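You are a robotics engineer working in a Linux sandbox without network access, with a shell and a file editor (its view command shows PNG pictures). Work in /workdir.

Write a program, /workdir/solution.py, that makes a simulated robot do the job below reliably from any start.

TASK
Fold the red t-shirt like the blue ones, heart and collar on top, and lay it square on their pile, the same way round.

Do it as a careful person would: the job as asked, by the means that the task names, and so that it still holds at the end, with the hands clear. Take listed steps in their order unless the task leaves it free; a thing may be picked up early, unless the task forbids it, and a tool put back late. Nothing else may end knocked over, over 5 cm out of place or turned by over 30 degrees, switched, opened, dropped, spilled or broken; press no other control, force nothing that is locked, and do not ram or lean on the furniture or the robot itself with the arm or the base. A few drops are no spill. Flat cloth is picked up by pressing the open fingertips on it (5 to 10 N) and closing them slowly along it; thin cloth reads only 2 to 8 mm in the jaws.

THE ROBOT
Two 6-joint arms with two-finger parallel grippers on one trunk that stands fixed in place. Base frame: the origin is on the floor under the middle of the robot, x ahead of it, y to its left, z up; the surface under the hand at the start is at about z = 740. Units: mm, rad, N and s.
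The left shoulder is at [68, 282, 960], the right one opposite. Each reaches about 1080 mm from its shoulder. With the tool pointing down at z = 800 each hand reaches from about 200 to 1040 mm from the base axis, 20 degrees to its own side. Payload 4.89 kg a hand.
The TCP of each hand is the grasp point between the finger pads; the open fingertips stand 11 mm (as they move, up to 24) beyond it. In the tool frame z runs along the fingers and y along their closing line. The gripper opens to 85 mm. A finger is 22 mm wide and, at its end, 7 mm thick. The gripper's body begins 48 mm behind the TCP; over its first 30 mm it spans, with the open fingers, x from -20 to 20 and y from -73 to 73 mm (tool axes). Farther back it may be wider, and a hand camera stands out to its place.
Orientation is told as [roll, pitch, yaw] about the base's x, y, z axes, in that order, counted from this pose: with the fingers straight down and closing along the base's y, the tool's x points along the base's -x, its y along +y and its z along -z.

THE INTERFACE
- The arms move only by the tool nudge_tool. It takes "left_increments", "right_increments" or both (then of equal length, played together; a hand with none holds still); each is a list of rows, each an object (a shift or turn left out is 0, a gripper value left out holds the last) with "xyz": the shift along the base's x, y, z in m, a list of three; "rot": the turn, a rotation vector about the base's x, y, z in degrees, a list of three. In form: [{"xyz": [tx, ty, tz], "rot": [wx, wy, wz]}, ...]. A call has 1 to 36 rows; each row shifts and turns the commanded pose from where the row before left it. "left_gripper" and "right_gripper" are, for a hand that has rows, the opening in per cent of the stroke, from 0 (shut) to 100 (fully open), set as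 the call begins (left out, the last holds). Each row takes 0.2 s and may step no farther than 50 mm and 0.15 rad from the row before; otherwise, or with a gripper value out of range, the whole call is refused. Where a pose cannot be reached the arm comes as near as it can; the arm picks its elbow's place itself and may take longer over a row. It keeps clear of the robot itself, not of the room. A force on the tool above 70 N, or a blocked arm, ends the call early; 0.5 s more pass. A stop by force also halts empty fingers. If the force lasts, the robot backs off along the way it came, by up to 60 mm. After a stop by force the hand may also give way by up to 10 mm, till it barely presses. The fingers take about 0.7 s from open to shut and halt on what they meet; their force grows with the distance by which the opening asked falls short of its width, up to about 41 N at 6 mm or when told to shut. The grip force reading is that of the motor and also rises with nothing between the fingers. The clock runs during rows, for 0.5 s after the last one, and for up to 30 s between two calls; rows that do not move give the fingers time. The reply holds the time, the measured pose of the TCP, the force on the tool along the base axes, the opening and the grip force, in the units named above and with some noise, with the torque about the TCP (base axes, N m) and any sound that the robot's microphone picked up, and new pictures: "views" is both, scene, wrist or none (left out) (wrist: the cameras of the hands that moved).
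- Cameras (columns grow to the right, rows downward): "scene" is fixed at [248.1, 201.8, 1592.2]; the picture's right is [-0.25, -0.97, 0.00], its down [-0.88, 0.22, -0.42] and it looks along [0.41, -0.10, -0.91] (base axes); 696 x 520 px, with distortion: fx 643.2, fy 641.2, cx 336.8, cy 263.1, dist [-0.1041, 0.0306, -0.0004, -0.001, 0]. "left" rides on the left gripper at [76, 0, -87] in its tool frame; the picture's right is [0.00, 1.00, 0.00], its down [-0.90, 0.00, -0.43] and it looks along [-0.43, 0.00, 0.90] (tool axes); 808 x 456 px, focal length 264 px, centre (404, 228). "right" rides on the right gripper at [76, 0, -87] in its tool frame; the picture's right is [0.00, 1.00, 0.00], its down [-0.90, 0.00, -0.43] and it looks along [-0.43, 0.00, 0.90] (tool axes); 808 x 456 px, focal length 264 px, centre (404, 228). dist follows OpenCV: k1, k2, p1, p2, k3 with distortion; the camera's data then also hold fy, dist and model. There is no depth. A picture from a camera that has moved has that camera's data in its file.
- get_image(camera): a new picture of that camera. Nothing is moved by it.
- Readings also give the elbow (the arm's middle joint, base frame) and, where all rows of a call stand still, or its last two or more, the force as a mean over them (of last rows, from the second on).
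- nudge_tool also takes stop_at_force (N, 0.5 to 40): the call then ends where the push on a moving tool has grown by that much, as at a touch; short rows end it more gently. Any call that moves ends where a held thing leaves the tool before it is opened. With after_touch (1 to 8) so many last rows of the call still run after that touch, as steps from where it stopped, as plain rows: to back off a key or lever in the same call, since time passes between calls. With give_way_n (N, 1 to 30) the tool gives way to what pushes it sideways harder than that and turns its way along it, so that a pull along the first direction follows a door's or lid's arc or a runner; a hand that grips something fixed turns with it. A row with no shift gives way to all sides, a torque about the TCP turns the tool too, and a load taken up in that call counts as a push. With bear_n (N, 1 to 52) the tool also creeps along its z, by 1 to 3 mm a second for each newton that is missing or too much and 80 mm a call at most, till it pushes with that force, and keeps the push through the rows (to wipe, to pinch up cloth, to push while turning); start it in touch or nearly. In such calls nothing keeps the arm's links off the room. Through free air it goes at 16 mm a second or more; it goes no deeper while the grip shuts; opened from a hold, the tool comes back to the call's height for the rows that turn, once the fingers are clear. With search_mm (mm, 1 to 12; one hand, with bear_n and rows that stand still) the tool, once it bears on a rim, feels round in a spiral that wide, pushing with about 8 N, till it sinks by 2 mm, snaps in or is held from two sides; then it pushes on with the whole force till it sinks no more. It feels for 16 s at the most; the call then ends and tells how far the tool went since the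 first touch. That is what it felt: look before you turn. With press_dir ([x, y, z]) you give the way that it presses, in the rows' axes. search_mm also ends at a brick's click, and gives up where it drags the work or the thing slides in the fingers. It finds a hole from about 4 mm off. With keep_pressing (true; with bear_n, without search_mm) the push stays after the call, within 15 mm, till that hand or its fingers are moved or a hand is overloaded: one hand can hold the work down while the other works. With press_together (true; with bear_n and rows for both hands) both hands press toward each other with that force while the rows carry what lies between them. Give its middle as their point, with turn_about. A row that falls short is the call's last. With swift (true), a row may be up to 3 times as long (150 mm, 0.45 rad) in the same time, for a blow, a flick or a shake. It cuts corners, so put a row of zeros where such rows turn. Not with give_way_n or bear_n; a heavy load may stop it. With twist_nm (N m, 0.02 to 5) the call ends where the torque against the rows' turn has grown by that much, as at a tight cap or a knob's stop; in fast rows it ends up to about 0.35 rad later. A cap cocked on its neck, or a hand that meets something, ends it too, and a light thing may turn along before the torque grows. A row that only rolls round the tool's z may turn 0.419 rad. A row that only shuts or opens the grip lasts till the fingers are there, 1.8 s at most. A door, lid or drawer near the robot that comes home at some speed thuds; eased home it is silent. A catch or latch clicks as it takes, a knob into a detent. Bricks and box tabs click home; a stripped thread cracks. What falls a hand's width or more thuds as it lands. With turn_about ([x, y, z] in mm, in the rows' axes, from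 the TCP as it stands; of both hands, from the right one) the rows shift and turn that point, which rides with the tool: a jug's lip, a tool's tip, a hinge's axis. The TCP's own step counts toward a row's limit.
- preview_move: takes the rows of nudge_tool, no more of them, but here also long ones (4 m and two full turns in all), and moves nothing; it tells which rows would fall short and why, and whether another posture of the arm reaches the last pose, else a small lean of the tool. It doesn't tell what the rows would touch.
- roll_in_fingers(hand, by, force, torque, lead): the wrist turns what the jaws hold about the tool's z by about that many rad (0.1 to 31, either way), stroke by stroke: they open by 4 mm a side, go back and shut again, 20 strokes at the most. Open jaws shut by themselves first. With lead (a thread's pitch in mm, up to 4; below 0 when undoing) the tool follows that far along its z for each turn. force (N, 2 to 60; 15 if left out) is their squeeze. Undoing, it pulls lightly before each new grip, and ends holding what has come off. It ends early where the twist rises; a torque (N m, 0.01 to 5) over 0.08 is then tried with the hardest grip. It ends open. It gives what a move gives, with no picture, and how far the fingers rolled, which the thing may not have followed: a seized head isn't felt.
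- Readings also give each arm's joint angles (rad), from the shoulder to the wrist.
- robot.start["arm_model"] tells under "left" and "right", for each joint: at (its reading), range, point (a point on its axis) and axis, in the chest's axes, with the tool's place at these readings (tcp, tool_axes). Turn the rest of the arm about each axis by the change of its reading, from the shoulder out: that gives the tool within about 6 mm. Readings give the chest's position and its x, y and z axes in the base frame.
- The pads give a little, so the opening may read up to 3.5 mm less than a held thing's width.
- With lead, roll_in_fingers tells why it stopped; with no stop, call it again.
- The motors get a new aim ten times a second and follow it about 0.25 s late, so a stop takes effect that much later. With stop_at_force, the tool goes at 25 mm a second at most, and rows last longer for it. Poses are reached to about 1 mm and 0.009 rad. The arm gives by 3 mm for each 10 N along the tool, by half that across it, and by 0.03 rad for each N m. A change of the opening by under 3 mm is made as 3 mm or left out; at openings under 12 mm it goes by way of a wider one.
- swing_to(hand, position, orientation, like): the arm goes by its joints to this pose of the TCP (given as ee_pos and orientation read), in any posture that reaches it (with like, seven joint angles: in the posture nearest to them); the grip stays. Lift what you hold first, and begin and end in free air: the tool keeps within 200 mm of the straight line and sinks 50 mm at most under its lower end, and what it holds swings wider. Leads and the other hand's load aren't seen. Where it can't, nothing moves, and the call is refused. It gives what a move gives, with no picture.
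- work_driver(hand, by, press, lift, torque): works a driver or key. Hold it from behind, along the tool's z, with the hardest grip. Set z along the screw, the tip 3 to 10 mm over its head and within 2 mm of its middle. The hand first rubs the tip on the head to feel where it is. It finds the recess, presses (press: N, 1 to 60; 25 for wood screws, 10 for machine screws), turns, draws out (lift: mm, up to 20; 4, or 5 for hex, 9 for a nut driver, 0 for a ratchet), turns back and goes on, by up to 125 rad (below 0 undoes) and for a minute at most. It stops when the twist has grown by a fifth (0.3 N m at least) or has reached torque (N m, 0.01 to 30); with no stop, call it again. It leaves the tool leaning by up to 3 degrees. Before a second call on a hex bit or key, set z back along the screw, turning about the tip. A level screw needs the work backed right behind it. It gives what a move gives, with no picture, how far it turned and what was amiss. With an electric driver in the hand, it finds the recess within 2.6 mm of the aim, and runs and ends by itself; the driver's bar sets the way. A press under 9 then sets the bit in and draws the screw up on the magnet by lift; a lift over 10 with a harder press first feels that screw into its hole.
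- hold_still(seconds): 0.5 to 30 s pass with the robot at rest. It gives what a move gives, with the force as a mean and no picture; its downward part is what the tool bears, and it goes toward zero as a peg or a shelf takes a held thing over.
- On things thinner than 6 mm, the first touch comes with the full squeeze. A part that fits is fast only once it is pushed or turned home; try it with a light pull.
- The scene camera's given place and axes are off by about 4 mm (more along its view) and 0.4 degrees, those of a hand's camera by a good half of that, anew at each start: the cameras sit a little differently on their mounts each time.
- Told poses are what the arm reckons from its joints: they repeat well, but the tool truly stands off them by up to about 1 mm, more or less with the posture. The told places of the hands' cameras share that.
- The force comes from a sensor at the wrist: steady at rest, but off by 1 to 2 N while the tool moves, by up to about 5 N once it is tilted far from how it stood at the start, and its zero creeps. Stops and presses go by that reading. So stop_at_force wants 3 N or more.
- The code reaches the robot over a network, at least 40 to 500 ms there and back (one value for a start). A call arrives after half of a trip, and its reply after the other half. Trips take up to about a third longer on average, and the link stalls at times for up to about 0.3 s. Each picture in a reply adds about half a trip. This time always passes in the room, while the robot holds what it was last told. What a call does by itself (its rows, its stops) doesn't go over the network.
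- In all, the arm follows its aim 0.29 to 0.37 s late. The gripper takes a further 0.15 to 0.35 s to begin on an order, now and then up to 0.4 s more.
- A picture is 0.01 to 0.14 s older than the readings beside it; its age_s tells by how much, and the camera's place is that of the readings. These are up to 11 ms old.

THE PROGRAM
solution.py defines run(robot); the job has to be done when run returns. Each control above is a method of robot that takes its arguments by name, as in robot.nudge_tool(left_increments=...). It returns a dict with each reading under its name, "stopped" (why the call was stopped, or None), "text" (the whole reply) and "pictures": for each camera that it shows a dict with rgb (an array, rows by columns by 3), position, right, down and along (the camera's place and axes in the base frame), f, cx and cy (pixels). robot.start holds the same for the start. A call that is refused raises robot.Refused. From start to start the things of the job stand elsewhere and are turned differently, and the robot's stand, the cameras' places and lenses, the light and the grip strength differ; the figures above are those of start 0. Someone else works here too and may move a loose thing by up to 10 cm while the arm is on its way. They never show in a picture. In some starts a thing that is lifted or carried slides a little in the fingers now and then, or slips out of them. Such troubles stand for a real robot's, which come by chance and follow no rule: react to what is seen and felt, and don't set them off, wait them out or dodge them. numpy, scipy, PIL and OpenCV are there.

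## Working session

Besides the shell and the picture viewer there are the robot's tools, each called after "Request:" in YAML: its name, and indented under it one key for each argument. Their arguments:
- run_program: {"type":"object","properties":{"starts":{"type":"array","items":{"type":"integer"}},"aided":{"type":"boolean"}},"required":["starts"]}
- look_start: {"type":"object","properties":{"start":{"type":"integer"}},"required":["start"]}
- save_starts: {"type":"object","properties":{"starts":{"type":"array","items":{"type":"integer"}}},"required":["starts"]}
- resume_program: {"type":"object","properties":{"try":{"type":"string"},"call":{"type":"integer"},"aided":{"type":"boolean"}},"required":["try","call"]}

Start 0 reads:
t: 0.0
left_ee_pos: [588.3, 316.1, 1014.4]
left_orientation: [0.0, 0.002, 0.0]
left_contact_force: [0.0, 0.0, 0.0]
left_ft_torque: [0.0, 0.0, 0.0]
left_grip_width: 85.1
left_finger_force: 0.1
left_joint angles: [-0.058, 0.12, 0.0, 1.777, 1.894, 1.571, -0.058]
left_elbow: [111.1, 416.0, 1382.2]
right_ee_pos: [629.2, -116.0, 1022.0]
right_orientation: [0.0, 0.0, 0.0]
right_contact_force: [0.0, 0.0, 0.0]
right_ft_torque: [0.0, 0.0, 0.0]
right_grip_width: 85.1
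right_finger_force: 0.0
right_joint angles: [0.281, 0.361, 0.0, 1.45, 1.812, 1.571, 0.281]
right_elbow: [203.1, -372.0, 1357.0]
chest position: [0.1, -0.1, 960.0]
chest axes: [[1.0, 0.0, 0.0], [0.0, 1.0, 0.0], [0.0, 0.0, 1.0]]
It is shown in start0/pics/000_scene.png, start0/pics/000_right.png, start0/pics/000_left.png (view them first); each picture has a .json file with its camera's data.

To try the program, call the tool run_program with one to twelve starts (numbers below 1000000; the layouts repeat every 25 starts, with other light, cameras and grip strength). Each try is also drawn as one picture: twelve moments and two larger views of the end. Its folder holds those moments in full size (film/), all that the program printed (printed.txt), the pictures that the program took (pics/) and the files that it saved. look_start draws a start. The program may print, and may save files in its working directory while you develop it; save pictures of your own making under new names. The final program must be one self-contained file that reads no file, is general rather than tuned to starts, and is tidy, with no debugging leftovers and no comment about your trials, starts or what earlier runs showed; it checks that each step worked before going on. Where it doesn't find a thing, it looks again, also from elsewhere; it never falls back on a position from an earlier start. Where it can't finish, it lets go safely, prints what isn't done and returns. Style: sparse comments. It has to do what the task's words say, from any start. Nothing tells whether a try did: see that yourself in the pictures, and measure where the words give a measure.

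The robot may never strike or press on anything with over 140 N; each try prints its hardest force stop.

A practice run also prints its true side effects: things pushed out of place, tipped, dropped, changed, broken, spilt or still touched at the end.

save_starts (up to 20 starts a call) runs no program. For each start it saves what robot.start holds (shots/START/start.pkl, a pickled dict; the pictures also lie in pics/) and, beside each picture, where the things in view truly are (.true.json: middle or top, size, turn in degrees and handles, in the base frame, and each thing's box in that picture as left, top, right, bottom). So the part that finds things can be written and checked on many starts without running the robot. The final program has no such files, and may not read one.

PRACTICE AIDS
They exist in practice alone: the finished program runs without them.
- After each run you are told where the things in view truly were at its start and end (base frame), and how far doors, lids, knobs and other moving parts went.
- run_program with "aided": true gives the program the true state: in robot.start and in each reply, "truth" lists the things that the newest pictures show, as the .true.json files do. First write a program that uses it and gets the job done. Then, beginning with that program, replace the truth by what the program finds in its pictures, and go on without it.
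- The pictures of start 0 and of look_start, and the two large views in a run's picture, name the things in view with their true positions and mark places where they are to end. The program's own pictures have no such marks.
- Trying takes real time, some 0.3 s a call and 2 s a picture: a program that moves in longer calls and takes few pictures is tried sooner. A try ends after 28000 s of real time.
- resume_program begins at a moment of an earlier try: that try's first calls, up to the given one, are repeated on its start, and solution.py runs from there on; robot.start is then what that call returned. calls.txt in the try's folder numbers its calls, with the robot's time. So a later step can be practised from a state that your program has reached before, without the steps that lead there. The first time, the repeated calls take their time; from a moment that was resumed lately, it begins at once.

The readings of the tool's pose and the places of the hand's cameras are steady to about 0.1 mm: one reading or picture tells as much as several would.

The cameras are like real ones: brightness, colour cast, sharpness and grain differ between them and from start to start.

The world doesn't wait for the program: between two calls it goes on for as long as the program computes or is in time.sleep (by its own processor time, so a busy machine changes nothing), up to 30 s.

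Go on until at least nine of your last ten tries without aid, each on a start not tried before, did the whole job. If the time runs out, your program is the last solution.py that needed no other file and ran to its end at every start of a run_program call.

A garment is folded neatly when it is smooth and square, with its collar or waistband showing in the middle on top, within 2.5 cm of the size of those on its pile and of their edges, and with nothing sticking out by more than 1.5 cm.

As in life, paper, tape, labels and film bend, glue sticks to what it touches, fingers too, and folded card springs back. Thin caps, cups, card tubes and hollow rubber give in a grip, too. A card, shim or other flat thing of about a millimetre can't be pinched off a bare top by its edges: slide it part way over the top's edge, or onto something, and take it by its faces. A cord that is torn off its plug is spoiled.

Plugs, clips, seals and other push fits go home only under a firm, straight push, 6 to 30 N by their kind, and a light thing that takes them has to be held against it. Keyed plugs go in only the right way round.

```bash
cd /workdir; ls -laR . | head -60; cat start0/pics/*.json; nproc; free -g; python3 -c "import sys,cv2,scipy,numpy;print(sys.version,cv2.__version__,scipy.__version__,numpy.__version__)"
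```

```text
.:
total 16
drwxr-xr-x  4 agent agent 4096 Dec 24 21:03 .
drwxr-xr-x 22 root  root  4096 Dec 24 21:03 ..
drwxr-xr-x  2 agent agent 4096 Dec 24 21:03 pics
drwxr-xr-x  3 agent agent 4096 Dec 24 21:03 start0

./pics:
total 8
drwxr-xr-x 2 agent agent 4096 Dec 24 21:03 .
drwxr-xr-x 4 agent agent 4096 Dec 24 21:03 ..

./start0:
total 12
drwxr-xr-x 3 agent agent 4096 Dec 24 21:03 .
drwxr-xr-x 4 agent agent 4096 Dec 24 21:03 ..
drwxr-xr-x 2 agent agent 4096 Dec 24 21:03 pics

./start0/pics:
total 1416
drwxr-xr-x 2 agent agent   4096 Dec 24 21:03 .
drwxr-xr-x 3 agent agent   4096 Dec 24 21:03 ..
-rw-r--r-- 1 agent agent    194 Jan  1  1970 000_left.json
-rw-r--r-- 1 agent agent 463023 Jan  1  1970 000_left.png
-rw-r--r-- 1 agent agent    192 Jan  1  1970 000_right.json
-rw-r--r-- 1 agent agent 528153 Jan  1  1970 000_right.png
-rw-r--r-- 1 agent agent    275 Jan  1  1970 000_scene.json
-rw-r--r-- 1 agent agent 430158 Jan  1  1970 000_scene.png
{"position": [513.3, 316.2, 1101.0], "right": [-0.0003, 1.0, 0.0015], "down": [0.9032, -0.0004, 0.4292], "along": [0.4292, 0.0015, -0.9032], "f": 264.0, "cx": 404.0, "cy": 228.0, "age_s": 0.028}{"position": [553.9, -115.9, 1109.2], "right": [-0.0007, 1.0, 0.0012], "down": [0.9023, 0.0001, 0.431], "along": [0.431, 0.0014, -0.9023], "f": 264.0, "cx": 404.0, "cy": 228.0, "age_s": 0.033}{"position": [248.1, 201.8, 1592.2], "right": [-0.2458, -0.9693, 0.0], "down": [-0.8776, 0.2226, -0.4246], "along": [0.4116, -0.1044, -0.9054], "f": 643.2, "cx": 336.8, "cy": 263.1, "fy": 641.2, "dist": [-0.1041, 0.0306, -0.0004, -0.001, 0], "model": "radial", "age_s": 0.06}2
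               total        used        free      shared  buff/cache   available
Mem:               3           0           3           0           0           3
Swap:              0           0           0
3.13.15 (main, Aug  5 2026, 12:25:43) [GCC 15.3.0] 4.12.0 1.16.1 2.3.5
```

View /workdir/start0/pics/000_scene.png

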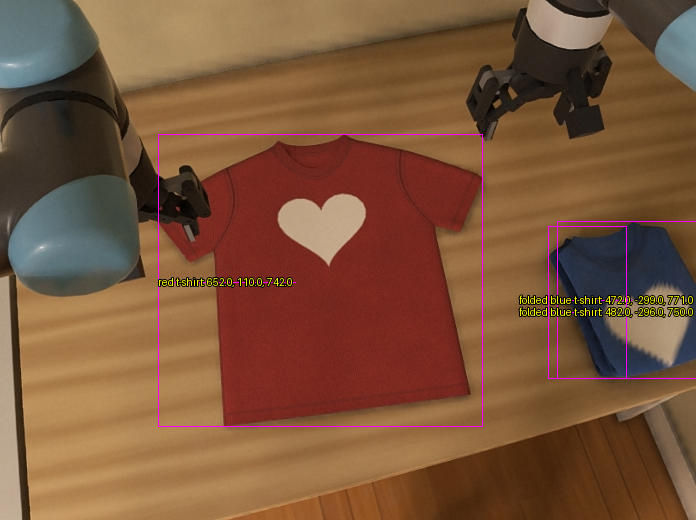

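View /workdir/start0/pics/000_left.png

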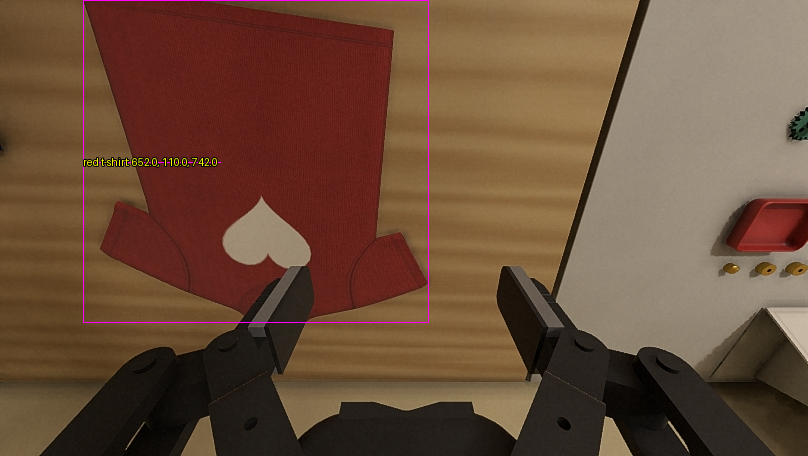

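View /workdir/start0/pics/000_right.png

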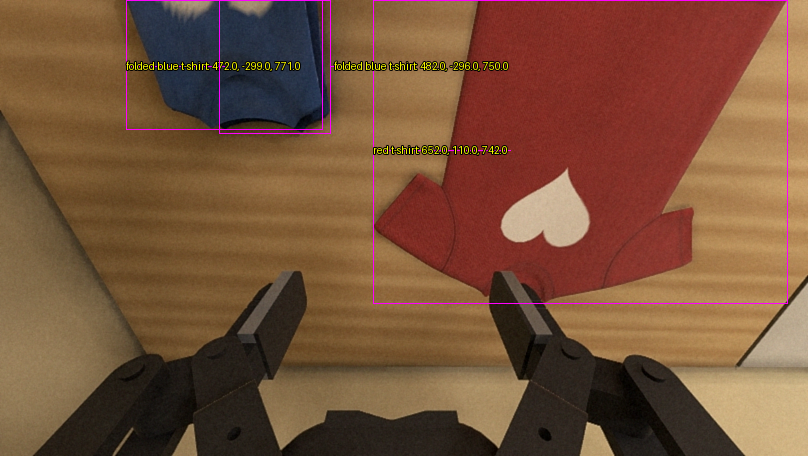

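Request:
save_starts:
  starts: [0,1,2,3,4,5,6,7,8,9,10,11,12,13,14,15,16,17,18,19]

```text
shots/0: start.pkl, pics/000_scene.true.json, pics/000_right.true.json, pics/000_left.true.json
shots/1: start.pkl, pics/000_scene.true.json, pics/000_right.true.json, pics/000_left.true.json
shots/2: start.pkl, pics/000_scene.true.json, pics/000_right.true.json, pics/000_left.true.json
shots/3: start.pkl, pics/000_scene.true.json, pics/000_right.true.json, pics/000_left.true.json
shots/4: start.pkl, pics/000_scene.true.json, pics/000_right.true.json, pics/000_left.true.json
shots/5: start.pkl, pics/000_scene.true.json, pics/000_right.true.json, pics/000_left.true.json
shots/6: start.pkl, pics/000_scene.true.json, pics/000_right.true.json, pics/000_left.true.json
shots/7: start.pkl, pics/000_scene.true.json, pics/000_right.true.json, pics/000_left.true.json
shots/8: start.pkl, pics/000_scene.true.json, pics/000_right.true.json, pics/000_left.true.json
shots/9: start.pkl, pics/000_scene.true.json, pics/000_right.true.json, pics/000_left.true.json
shots/10: start.pkl, pics/000_scene.true.json, pics/000_right.true.json, pics/000_left.true.json
shots/11: start.pkl, pics/000_scene.true.json, pics/000_right.true.json, pics/000_left.true.json
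shots/12: start.pkl, pics/000_scene.true.json, pics/000_right.true.json, pics/000_left.true.json
shots/13: start.pkl, pics/000_scene.true.json, pics/000_right.true.json, pics/000_left.true.json
shots/14: start.pkl, pics/000_scene.true.json, pics/000_right.true.json, pics/000_left.true.json
shots/15: start.pkl, pics/000_scene.true.json, pics/000_right.true.json, pics/000_left.true.json
shots/16: start.pkl, pics/000_scene.true.json, pics/000_right.true.json, pics/000_left.true.json
shots/17: start.pkl, pics/000_scene.true.json, pics/000_right.true.json, pics/000_left.true.json
shots/18: start.pkl, pics/000_scene.true.json, pics/000_right.true.json, pics/000_left.true.json
shots/19: start.pkl, pics/000_scene.true.json, pics/000_right.true.json, pics/000_left.true.json
```

Request:
look_start:
  start: 1

```text
t: 0.0
left_ee_pos: [622.1, 432.3, 1038.4]
left_orientation: [0.0, 0.0, 0.0]
left_contact_force: [0.0, 0.0, 0.0]
left_ft_torque: [0.0, 0.0, 0.0]
left_grip_width: 85.2
left_finger_force: 0.0
left_joint angles: [-0.264, 0.157, 0.0, 1.67, 1.827, 1.571, -0.262]
left_elbow: [126.1, 431.0, 1380.0]
right_ee_pos: [579.5, -163.7, 1068.3]
right_orientation: [0.0, -0.002, 0.002]
right_contact_force: [0.0, 0.0, 0.0]
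right_ft_torque: [0.0, 0.0, 0.0]
right_grip_width: 85.2
right_finger_force: 0.1
right_joint angles: [0.225, 0.183, 0.0, 1.56, 1.745, 1.573, 0.225]
right_elbow: [134.2, -396.0, 1377.9]
chest position: [0.1, 0.0, 960.0]
chest axes: [[1.0, 0.0, 0.0], [0.0, 1.0, 0.0], [0.0, 0.0, 1.0]]
pictures: runs/002_start1/pics/000_scene.png, runs/002_start1/pics/000_right.png, runs/002_start1/pics/000_left.png
```

```bash
cd /workdir; ls shots/0 shots/0/pics; cat shots/0/pics/000_scene.true.json; echo; python3 -c "
import pickle,json
s=pickle.load(open('shots/0/start.pkl','rb'))
for k,v in s.items():
    if k=='pictures':
        for c,p in v.items(): print(c,{a:(b if a!='rgb' else b.shape) for a,b in p.items()})
    else: print(k,v)
"
```

```text
shots/0:
pics
start.pkl

shots/0/pics:
000_left.json
000_left.png
000_left.true.json
000_right.json
000_right.png
000_right.true.json
000_scene.json
000_scene.png
000_scene.true.json
{"time_s": 0.0, "things": [{"name": "red t-shirt", "centre": [652.0, 110.0, 742.0], "corners": [[402.0, -26.0, 742.0], [735.0, -154.0, 743.0], [797.0, 346.0, 743.0], [443.0, 304.0, 742.0]], "top_z": 748.0, "own_corners": [[443.0, 304.0, 742.0], [402.0, -26.0, 742.0], [735.0, -154.0, 743.0], [797.0, 346.0, 743.0]], "lies_open": 1.0, "neck": [853.0, 85.0, 742.0], "box": [158, 134, 482, 426]}, {"name": "folded blue t-shirt", "centre": [472.0, -299.0, 771.0], "size": [189.0, 229.0, 21.0], "yaw": -90.0, "tilt": 0, "foot_top_z": [761.0, 782.0], "box": [557, 221, 705, 378]}, {"name": "folded blue t-shirt", "centre": [482.0, -296.0, 750.0], "size": [189.0, 229.0, 21.0], "yaw": -92.0, "tilt": 0, "foot_top_z": [738.0, 762.0], "box": [548, 226, 626, 378]}]}
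stopped None
text t: 0.0
left_ee_pos: [588.3, 316.1, 1014.4]
left_orientation: [0.0, 0.002, 0.0]
left_contact_force: [0.0, 0.0, 0.0]
left_ft_torque: [0.0, 0.0, 0.0]
left_grip_width: 85.1
left_finger_force: 0.1
left_joint angles: [-0.058, 0.12, 0.0, 1.777, 1.894, 1.571, -0.058]
left_elbow: [111.1, 416.0, 1382.2]
right_ee_pos: [629.2, -116.0, 1022.0]
right_orientation: [0.0, 0.0, 0.0]
right_contact_force: [0.0, 0.0, 0.0]
right_ft_torque: [0.0, 0.0, 0.0]
right_grip_width: 85.1
right_finger_force: 0.0
right_joint angles: [0.281, 0.361, 0.0, 1.45, 1.812, 1.571, 0.281]
right_elbow: [203.1, -372.0, 1357.0]
chest position: [0.1, -0.1, 960.0]
chest axes: [[1.0, 0.0, 0.0], [0.0, 1.0, 0.0], [0.0, 0.0, 1.0]]
t 0.0
left_ee_pos [588.3, 316.1, 1014.4]
left_orientation [0.0, 0.002, 0.0]
left_contact_force [0.0, 0.0, 0.0]
left_ft_torque [0.0, 0.0, 0.0]
left_grip_width 85.1
left_finger_force 0.1
left_joint angles [-0.058, 0.12, 0.0, 1.777, 1.894, 1.571, -0.058]
left_elbow [111.1, 416.0, 1382.2]
right_ee_pos [629.2, -116.0, 1022.0]
right_orientation [0.0, 0.0, 0.0]
right_contact_force [0.0, 0.0, 0.0]
right_ft_torque [0.0, 0.0, 0.0]
right_grip_width 85.1
right_finger_force 0.0
right_joint angles [0.281, 0.361, 0.0, 1.45, 1.812, 1.571, 0.281]
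right_elbow [203.1, -372.0, 1357.0]
chest position [0.1, -0.1, 960.0]
chest axes [[1.0, 0.0, 0.0], [0.0, 1.0, 0.0], [0.0, 0.0, 1.0]]
scene {'position': array([ 248.1,  201.8, 1592.2]), 'right': array([-0.2458, -0.9693,  0.    ]), 'down': array([-0.8776,  0.2226, -0.4246]), 'along': array([ 0.4116, -0.1044, -0.9054]), 'f': 643.2, 'cx': 336.8, 'cy': 263.1, 'fy': 641.2, 'dist': array([-0.1041,  0.0306, -0.0004, -0.001 ,  0.    ]), 'model': 'radial', 'age_s': 0.06, 'rgb': (520, 696, 3)}
right {'position': array([ 553.9, -115.9, 1109.2]), 'right': array([-7.0e-04,  1.0e+00,  1.2e-03]), 'down': array([9.023e-01, 1.000e-04, 4.310e-01]), 'along': array([ 0.431 ,  0.0014, -0.9023]), 'f': 264.0, 'cx': 404.0, 'cy': 228.0, 'age_s': 0.033, 'rgb': (456, 808, 3)}
left {'position': array([ 513.3,  316.2, 1101. ]), 'right': array([-3.0e-04,  1.0e+00,  1.5e-03]), 'down': array([ 9.032e-01, -4.000e-04,  4.292e-01]), 'along': array([ 0.4292,  0.0015, -0.9032]), 'f': 264.0, 'cx': 404.0, 'cy': 228.0, 'age_s': 0.028, 'rgb': (456, 808, 3)}
arm_model {'left': {'at': [-0.0569, 0.11956, 0.0, 1.77657, 1.89438, 1.57149, -0.0569], 'range': [[-2.96706, 2.96706], [-1.65806, 1.95477], [0.0, 0.0], [0.03491, 2.86234], [-1.15192, 4.76475], [-2.96706, 2.96706], [-3.05433, 3.05433]], 'point': [[60.0, 420.0, 0.0], [67.8, 282.2, 0.0], [67.8, 282.2, 0.0], [111.0, 415.9, 422.0], [481.8, 437.0, 296.7], [489.1, 310.2, 296.7], [588.7, 316.0, 196.5]], 'axis': [[0.0, 0.0, -1.0], [-0.0568, 0.9984, 0.0], [0.0, 0.0, 0.0], [-0.0568, 0.9984, 0.0], [0.0568, -0.9984, 0.0], [0.9984, 0.0568, -0.0019], [0.0019, -0.0006, 1.0]], 'slides': [False, False, False, False, False, False, False], 'tcp': [588.4, 316.1, 54.4], 'tool_axes': [[-1.0, 0.0001, 0.0019], [0.0001, 1.0, 0.0006], [-0.0019, 0.0006, -1.0]]}, 'right': {'at': [0.28117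, 0.36181, 0.0, 1.44967, 1.81183, 1.57062, 0.28082], 'range': [[-2.96706, 2.96706], [-1.65806, 1.95477], [0.0, 0.0], [0.03491, 2.86234], [-1.15192, 4.76475], [-2.96706, 2.96706], [-3.05433, 3.05433]], 'point': [[60.0, -420.0, 0.0], [21.7, -287.4, 0.0], [21.7, -287.4, 0.0], [202.6, -371.5, 397.5], [568.3, -265.9, 304.0], [533.1, -143.9, 304.0], [629.2, -116.1, 204.0]], 'axis': [[0.0, 0.0, 1.0], [-0.2775, 0.9607, 0.0], [0.0, 0.0, 0.0], [-0.2775, 0.9607, 0.0], [0.2775, -0.9607, 0.0], [-0.9607, -0.2775, -0.0002], [0.0001, 0.0003, -1.0]], 'slides': [False, False, False, False, False, False, False], 'tcp': [629.2, -116.0, 62.0], 'tool_axes': [[-1.0, -0.0005, -0.0001], [-0.0005, 1.0, 0.0003], [0.0001, 0.0003, -1.0]]}}
```

Request:
save_starts:
  starts: [20,21,22,23,24]

```text
shots/20: start.pkl, pics/000_scene.true.json, pics/000_right.true.json, pics/000_left.true.json
shots/21: start.pkl, pics/000_scene.true.json, pics/000_right.true.json, pics/000_left.true.json
shots/22: start.pkl, pics/000_scene.true.json, pics/000_right.true.json, pics/000_left.true.json
shots/23: start.pkl, pics/000_scene.true.json, pics/000_right.true.json, pics/000_left.true.json
shots/24: start.pkl, pics/000_scene.true.json, pics/000_right.true.json, pics/000_left.true.json
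```

```bash
cd /workdir; mkdir -p dev view; cat > dev/mont.py <<'E'
import cv2,numpy as np,json
for part in range(3):
    ims=[]
    for s in range(part*9,min(25,part*9+9)):
        im=cv2.imread(f'shots/{s}/pics/000_scene.png')
        im=cv2.resize(im,(600,448),interpolation=cv2.INTER_AREA)
        cv2.putText(im,str(s),(10,30),0,1,(0,255,0),2)
        ims.append(im)
    while len(ims)<9: ims.append(ims[0]*0)
    cv2.imwrite(f'view/m{part}.jpg',np.vstack([np.hstack(ims[i*3:i*3+3]) for i in range(3)]))
for s in range(25):
    T={}
    for c in ['scene','left','right']:
        for t in json.load(open(f'shots/{s}/pics/000_{c}.true.json'))['things']:
            T[(t['name'],tuple(t['centre']))]=t
    print('--',s)
    for t in T.values():
        if 'own_corners' in t: print('  ',t['name'],t['centre'],[c[:2] for c in t['own_corners']],'neck',t['neck'])
        else: print('  ',t['name'],t['centre'],t.get('size'),t.get('yaw'),t.get('foot_top_z'))
E
python3 dev/mont.py
```

```text
-- 0
   red t-shirt [652.0, 110.0, 742.0] [[443.0, 304.0], [402.0, -26.0], [735.0, -154.0], [797.0, 346.0]] neck [853.0, 85.0, 742.0]
   folded blue t-shirt [472.0, -299.0, 771.0] [189.0, 229.0, 21.0] -90.0 [761.0, 782.0]
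   folded blue t-shirt [482.0, -296.0, 750.0] [189.0, 229.0, 21.0] -92.0 [738.0, 762.0]
-- 1
   red t-shirt [735.0, 93.0, 742.0] [[494.0, 246.0], [514.0, -87.0], [864.0, -152.0], [835.0, 352.0]] neck [938.0, 105.0, 742.0]
   folded blue t-shirt [714.0, -356.0, 771.0] [189.0, 229.0, 21.0] -98.0 [761.0, 782.0]
   folded blue t-shirt [724.0, -360.0, 750.0] [189.0, 229.0, 21.0] -100.0 [738.0, 762.0]
-- 2
   red t-shirt [596.0, 158.0, 742.0] [[339.0, 281.0], [398.0, -47.0], [754.0, -70.0], [664.0, 427.0]] neck [796.0, 194.0, 742.0]
   folded blue t-shirt [579.0, -353.0, 771.0] [189.0, 229.0, 21.0] -63.0 [761.0, 782.0]
   folded blue t-shirt [586.0, -348.0, 750.0] [189.0, 229.0, 21.0] -65.0 [738.0, 762.0]
-- 3
   red t-shirt [624.0, -9.0, 742.0] [[396.0, 161.0], [390.0, -172.0], [734.0, -263.0], [743.0, 241.0]] neck [827.0, -13.0, 742.0]
   folded blue t-shirt [557.0, -456.0, 771.0] [189.0, 229.0, 21.0] -99.0 [761.0, 782.0]
   folded blue t-shirt [566.0, -460.0, 750.0] [189.0, 229.0, 21.0] -101.0 [738.0, 762.0]
-- 4
   red t-shirt [647.0, 22.0, 742.0] [[368.0, 80.0], [502.0, -224.0], [853.0, -163.0], [650.0, 299.0]] neck [832.0, 103.0, 742.0]
   folded blue t-shirt [553.0, -452.0, 771.0] [189.0, 229.0, 21.0] -73.0 [761.0, 782.0]
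   folded blue t-shirt [562.0, -441.0, 750.0] [189.0, 229.0, 21.0] -76.0 [738.0, 762.0]
-- 5
   red t-shirt [678.0, 67.0, 742.0] [[455.0, 245.0], [438.0, -88.0], [780.0, -191.0], [805.0, 313.0]] neck [881.0, 56.0, 742.0]
   folded blue t-shirt [574.0, -333.0, 771.0] [189.0, 229.0, 21.0] -91.0 [761.0, 782.0]
   folded blue t-shirt [584.0, -331.0, 750.0] [189.0, 229.0, 21.0] -93.0 [738.0, 762.0]
-- 6
   red t-shirt [688.0, 82.0, 742.0] [[438.0, 219.0], [479.0, -112.0], [833.0, -155.0], [771.0, 346.0]] neck [889.0, 106.0, 742.0]
   folded blue t-shirt [658.0, -320.0, 771.0] [189.0, 229.0, 21.0] -103.0 [761.0, 782.0]
   folded blue t-shirt [668.0, -321.0, 750.0] [189.0, 229.0, 21.0] -106.0 [738.0, 762.0]
-- 7
   red t-shirt [697.0, 113.0, 742.0] [[444.0, 244.0], [492.0, -85.0], [847.0, -120.0], [774.0, 379.0]] neck [898.0, 142.0, 742.0]
   folded blue t-shirt [684.0, -352.0, 771.0] [189.0, 229.0, 21.0] -68.0 [761.0, 782.0]
   folded blue t-shirt [692.0, -344.0, 750.0] [189.0, 229.0, 21.0] -70.0 [738.0, 762.0]
-- 8
   red t-shirt [640.0, 96.0, 742.0] [[364.0, 169.0], [483.0, -142.0], [837.0, -99.0], [657.0, 373.0]] neck [829.0, 169.0, 742.0]
   folded blue t-shirt [688.0, -343.0, 771.0] [189.0, 229.0, 21.0] -78.0 [761.0, 782.0]
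   folded blue t-shirt [698.0, -331.0, 750.0] [189.0, 229.0, 21.0] -81.0 [738.0, 762.0]
-- 9
   red t-shirt [666.0, -76.0, 742.0] [[424.0, 74.0], [447.0, -258.0], [798.0, -319.0], [763.0, 184.0]] neck [868.0, -61.0, 742.0]
   folded blue t-shirt [679.0, -471.0, 771.0] [189.0, 229.0, 21.0] -65.0 [761.0, 782.0]
   folded blue t-shirt [687.0, -465.0, 750.0] [189.0, 229.0, 21.0] -68.0 [738.0, 762.0]
-- 10
   red t-shirt [651.0, 3.0, 742.0] [[398.0, 135.0], [445.0, -194.0], [800.0, -230.0], [729.0, 269.0]] neck [852.0, 32.0, 742.0]
   folded blue t-shirt [540.0, -465.0, 771.0] [189.0, 229.0, 21.0] -100.0 [761.0, 782.0]
   folded blue t-shirt [550.0, -468.0, 750.0] [189.0, 229.0, 21.0] -103.0 [738.0, 762.0]
-- 11
   red t-shirt [673.0, -37.0, 742.0] [[435.0, 120.0], [449.0, -213.0], [799.0, -284.0], [777.0, 220.0]] neck [876.0, -28.0, 742.0]
   folded blue t-shirt [645.0, -564.0, 771.0] [189.0, 229.0, 21.0] -72.0 [761.0, 782.0]
   folded blue t-shirt [654.0, -554.0, 750.0] [189.0, 229.0, 21.0] -74.0 [738.0, 762.0]
-- 12
   red t-shirt [641.0, 95.0, 742.0] [[382.0, 214.0], [446.0, -113.0], [803.0, -130.0], [705.0, 365.0]] neck [840.0, 135.0, 742.0]
   folded blue t-shirt [507.0, -355.0, 771.0] [189.0, 229.0, 21.0] -93.0 [761.0, 782.0]
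   folded blue t-shirt [517.0, -354.0, 750.0] [189.0, 229.0, 21.0] -95.0 [738.0, 762.0]
-- 13
   red t-shirt [686.0, 30.0, 742.0] [[412.0, 111.0], [522.0, -203.0], [877.0, -171.0], [711.0, 306.0]] neck [877.0, 97.0, 742.0]
   folded blue t-shirt [718.0, -439.0, 771.0] [189.0, 229.0, 21.0] -118.0 [761.0, 782.0]
   folded blue t-shirt [726.0, -436.0, 750.0] [189.0, 229.0, 21.0] -121.0 [738.0, 762.0]
-- 14
   red t-shirt [667.0, 121.0, 742.0] [[408.0, 240.0], [472.0, -87.0], [828.0, -104.0], [731.0, 391.0]] neck [866.0, 160.0, 742.0]
   folded blue t-shirt [681.0, -330.0, 771.0] [189.0, 229.0, 21.0] -60.0 [761.0, 782.0]
   folded blue t-shirt [687.0, -325.0, 750.0] [189.0, 229.0, 21.0] -62.0 [738.0, 762.0]
-- 15
   red t-shirt [591.0, -20.0, 742.0] [[335.0, 105.0], [391.0, -223.0], [747.0, -249.0], [662.0, 248.0]] neck [791.0, 14.0, 742.0]
   folded blue t-shirt [562.0, -406.0, 771.0] [189.0, 229.0, 21.0] -113.0 [761.0, 782.0]
   folded blue t-shirt [571.0, -402.0, 750.0] [189.0, 229.0, 21.0] -115.0 [738.0, 762.0]
-- 16
   red t-shirt [628.0, -27.0, 742.0] [[384.0, 122.0], [410.0, -210.0], [762.0, -269.0], [723.0, 234.0]] neck [830.0, -11.0, 742.0]
   folded blue t-shirt [577.0, -437.0, 771.0] [189.0, 229.0, 21.0] -95.0 [761.0, 782.0]
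   folded blue t-shirt [587.0, -438.0, 750.0] [189.0, 229.0, 21.0] -98.0 [738.0, 762.0]
-- 17
   red t-shirt [700.0, -63.0, 742.0] [[459.0, 88.0], [480.0, -244.0], [831.0, -308.0], [798.0, 196.0]] neck [903.0, -51.0, 742.0]
   folded blue t-shirt [593.0, -377.0, 771.0] [189.0, 229.0, 21.0] -90.0 [761.0, 782.0]
   folded blue t-shirt [603.0, -374.0, 750.0] [189.0, 229.0, 21.0] -93.0 [738.0, 762.0]
-- 18
   red t-shirt [597.0, 115.0, 742.0] [[346.0, 249.0], [390.0, -81.0], [744.0, -120.0], [677.0, 380.0]] neck [798.0, 142.0, 742.0]
   folded blue t-shirt [490.0, -332.0, 771.0] [189.0, 229.0, 21.0] -85.0 [761.0, 782.0]
   folded blue t-shirt [502.0, -324.0, 750.0] [189.0, 229.0, 21.0] -87.0 [738.0, 762.0]
-- 19
   red t-shirt [690.0, 20.0, 742.0] [[462.0, 191.0], [455.0, -142.0], [800.0, -235.0], [810.0, 270.0]] neck [893.0, 16.0, 742.0]
   folded blue t-shirt [655.0, -389.0, 771.0] [189.0, 229.0, 21.0] -57.0 [761.0, 782.0]
   folded blue t-shirt [660.0, -384.0, 750.0] [189.0, 229.0, 21.0] -60.0 [738.0, 762.0]
-- 20
   red t-shirt [588.0, -11.0, 742.0] [[336.0, 122.0], [382.0, -208.0], [736.0, -245.0], [667.0, 255.0]] neck [789.0, 17.0, 742.0]
   folded blue t-shirt [659.0, -402.0, 771.0] [189.0, 229.0, 21.0] -57.0 [761.0, 782.0]
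   folded blue t-shirt [664.0, -397.0, 750.0] [189.0, 229.0, 21.0] -60.0 [738.0, 762.0]
-- 21
   red t-shirt [685.0, 58.0, 742.0] [[419.0, 161.0], [502.0, -161.0], [859.0, -158.0], [733.0, 330.0]] neck [881.0, 108.0, 742.0]
   folded blue t-shirt [627.0, -393.0, 771.0] [189.0, 229.0, 21.0] -71.0 [761.0, 782.0]
   folded blue t-shirt [636.0, -383.0, 750.0] [189.0, 229.0, 21.0] -73.0 [738.0, 762.0]
-- 22
   red t-shirt [659.0, -38.0, 742.0] [[441.0, 147.0], [415.0, -185.0], [754.0, -298.0], [793.0, 205.0]] neck [861.0, -53.0, 742.0]
   folded blue t-shirt [556.0, -442.0, 771.0] [189.0, 229.0, 21.0] -74.0 [761.0, 782.0]
   folded blue t-shirt [566.0, -430.0, 750.0] [189.0, 229.0, 21.0] -76.0 [738.0, 762.0]
-- 23
   red t-shirt [675.0, 61.0, 742.0] [[447.0, 232.0], [440.0, -101.0], [785.0, -194.0], [795.0, 311.0]] neck [878.0, 57.0, 742.0]
   folded blue t-shirt [678.0, -422.0, 771.0] [189.0, 229.0, 21.0] -56.0 [761.0, 782.0]
   folded blue t-shirt [683.0, -417.0, 750.0] [189.0, 229.0, 21.0] -59.0 [738.0, 762.0]
-- 24
   red t-shirt [664.0, -20.0, 742.0] [[416.0, 120.0], [452.0, -211.0], [805.0, -258.0], [751.0, 243.0]] neck [866.0, 2.0, 742.0]
   folded blue t-shirt [706.0, -418.0, 771.0] [189.0, 229.0, 21.0] -114.0 [761.0, 782.0]
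   folded blue t-shirt [716.0, -413.0, 750.0] [189.0, 229.0, 21.0] -116.0 [738.0, 762.0]
```

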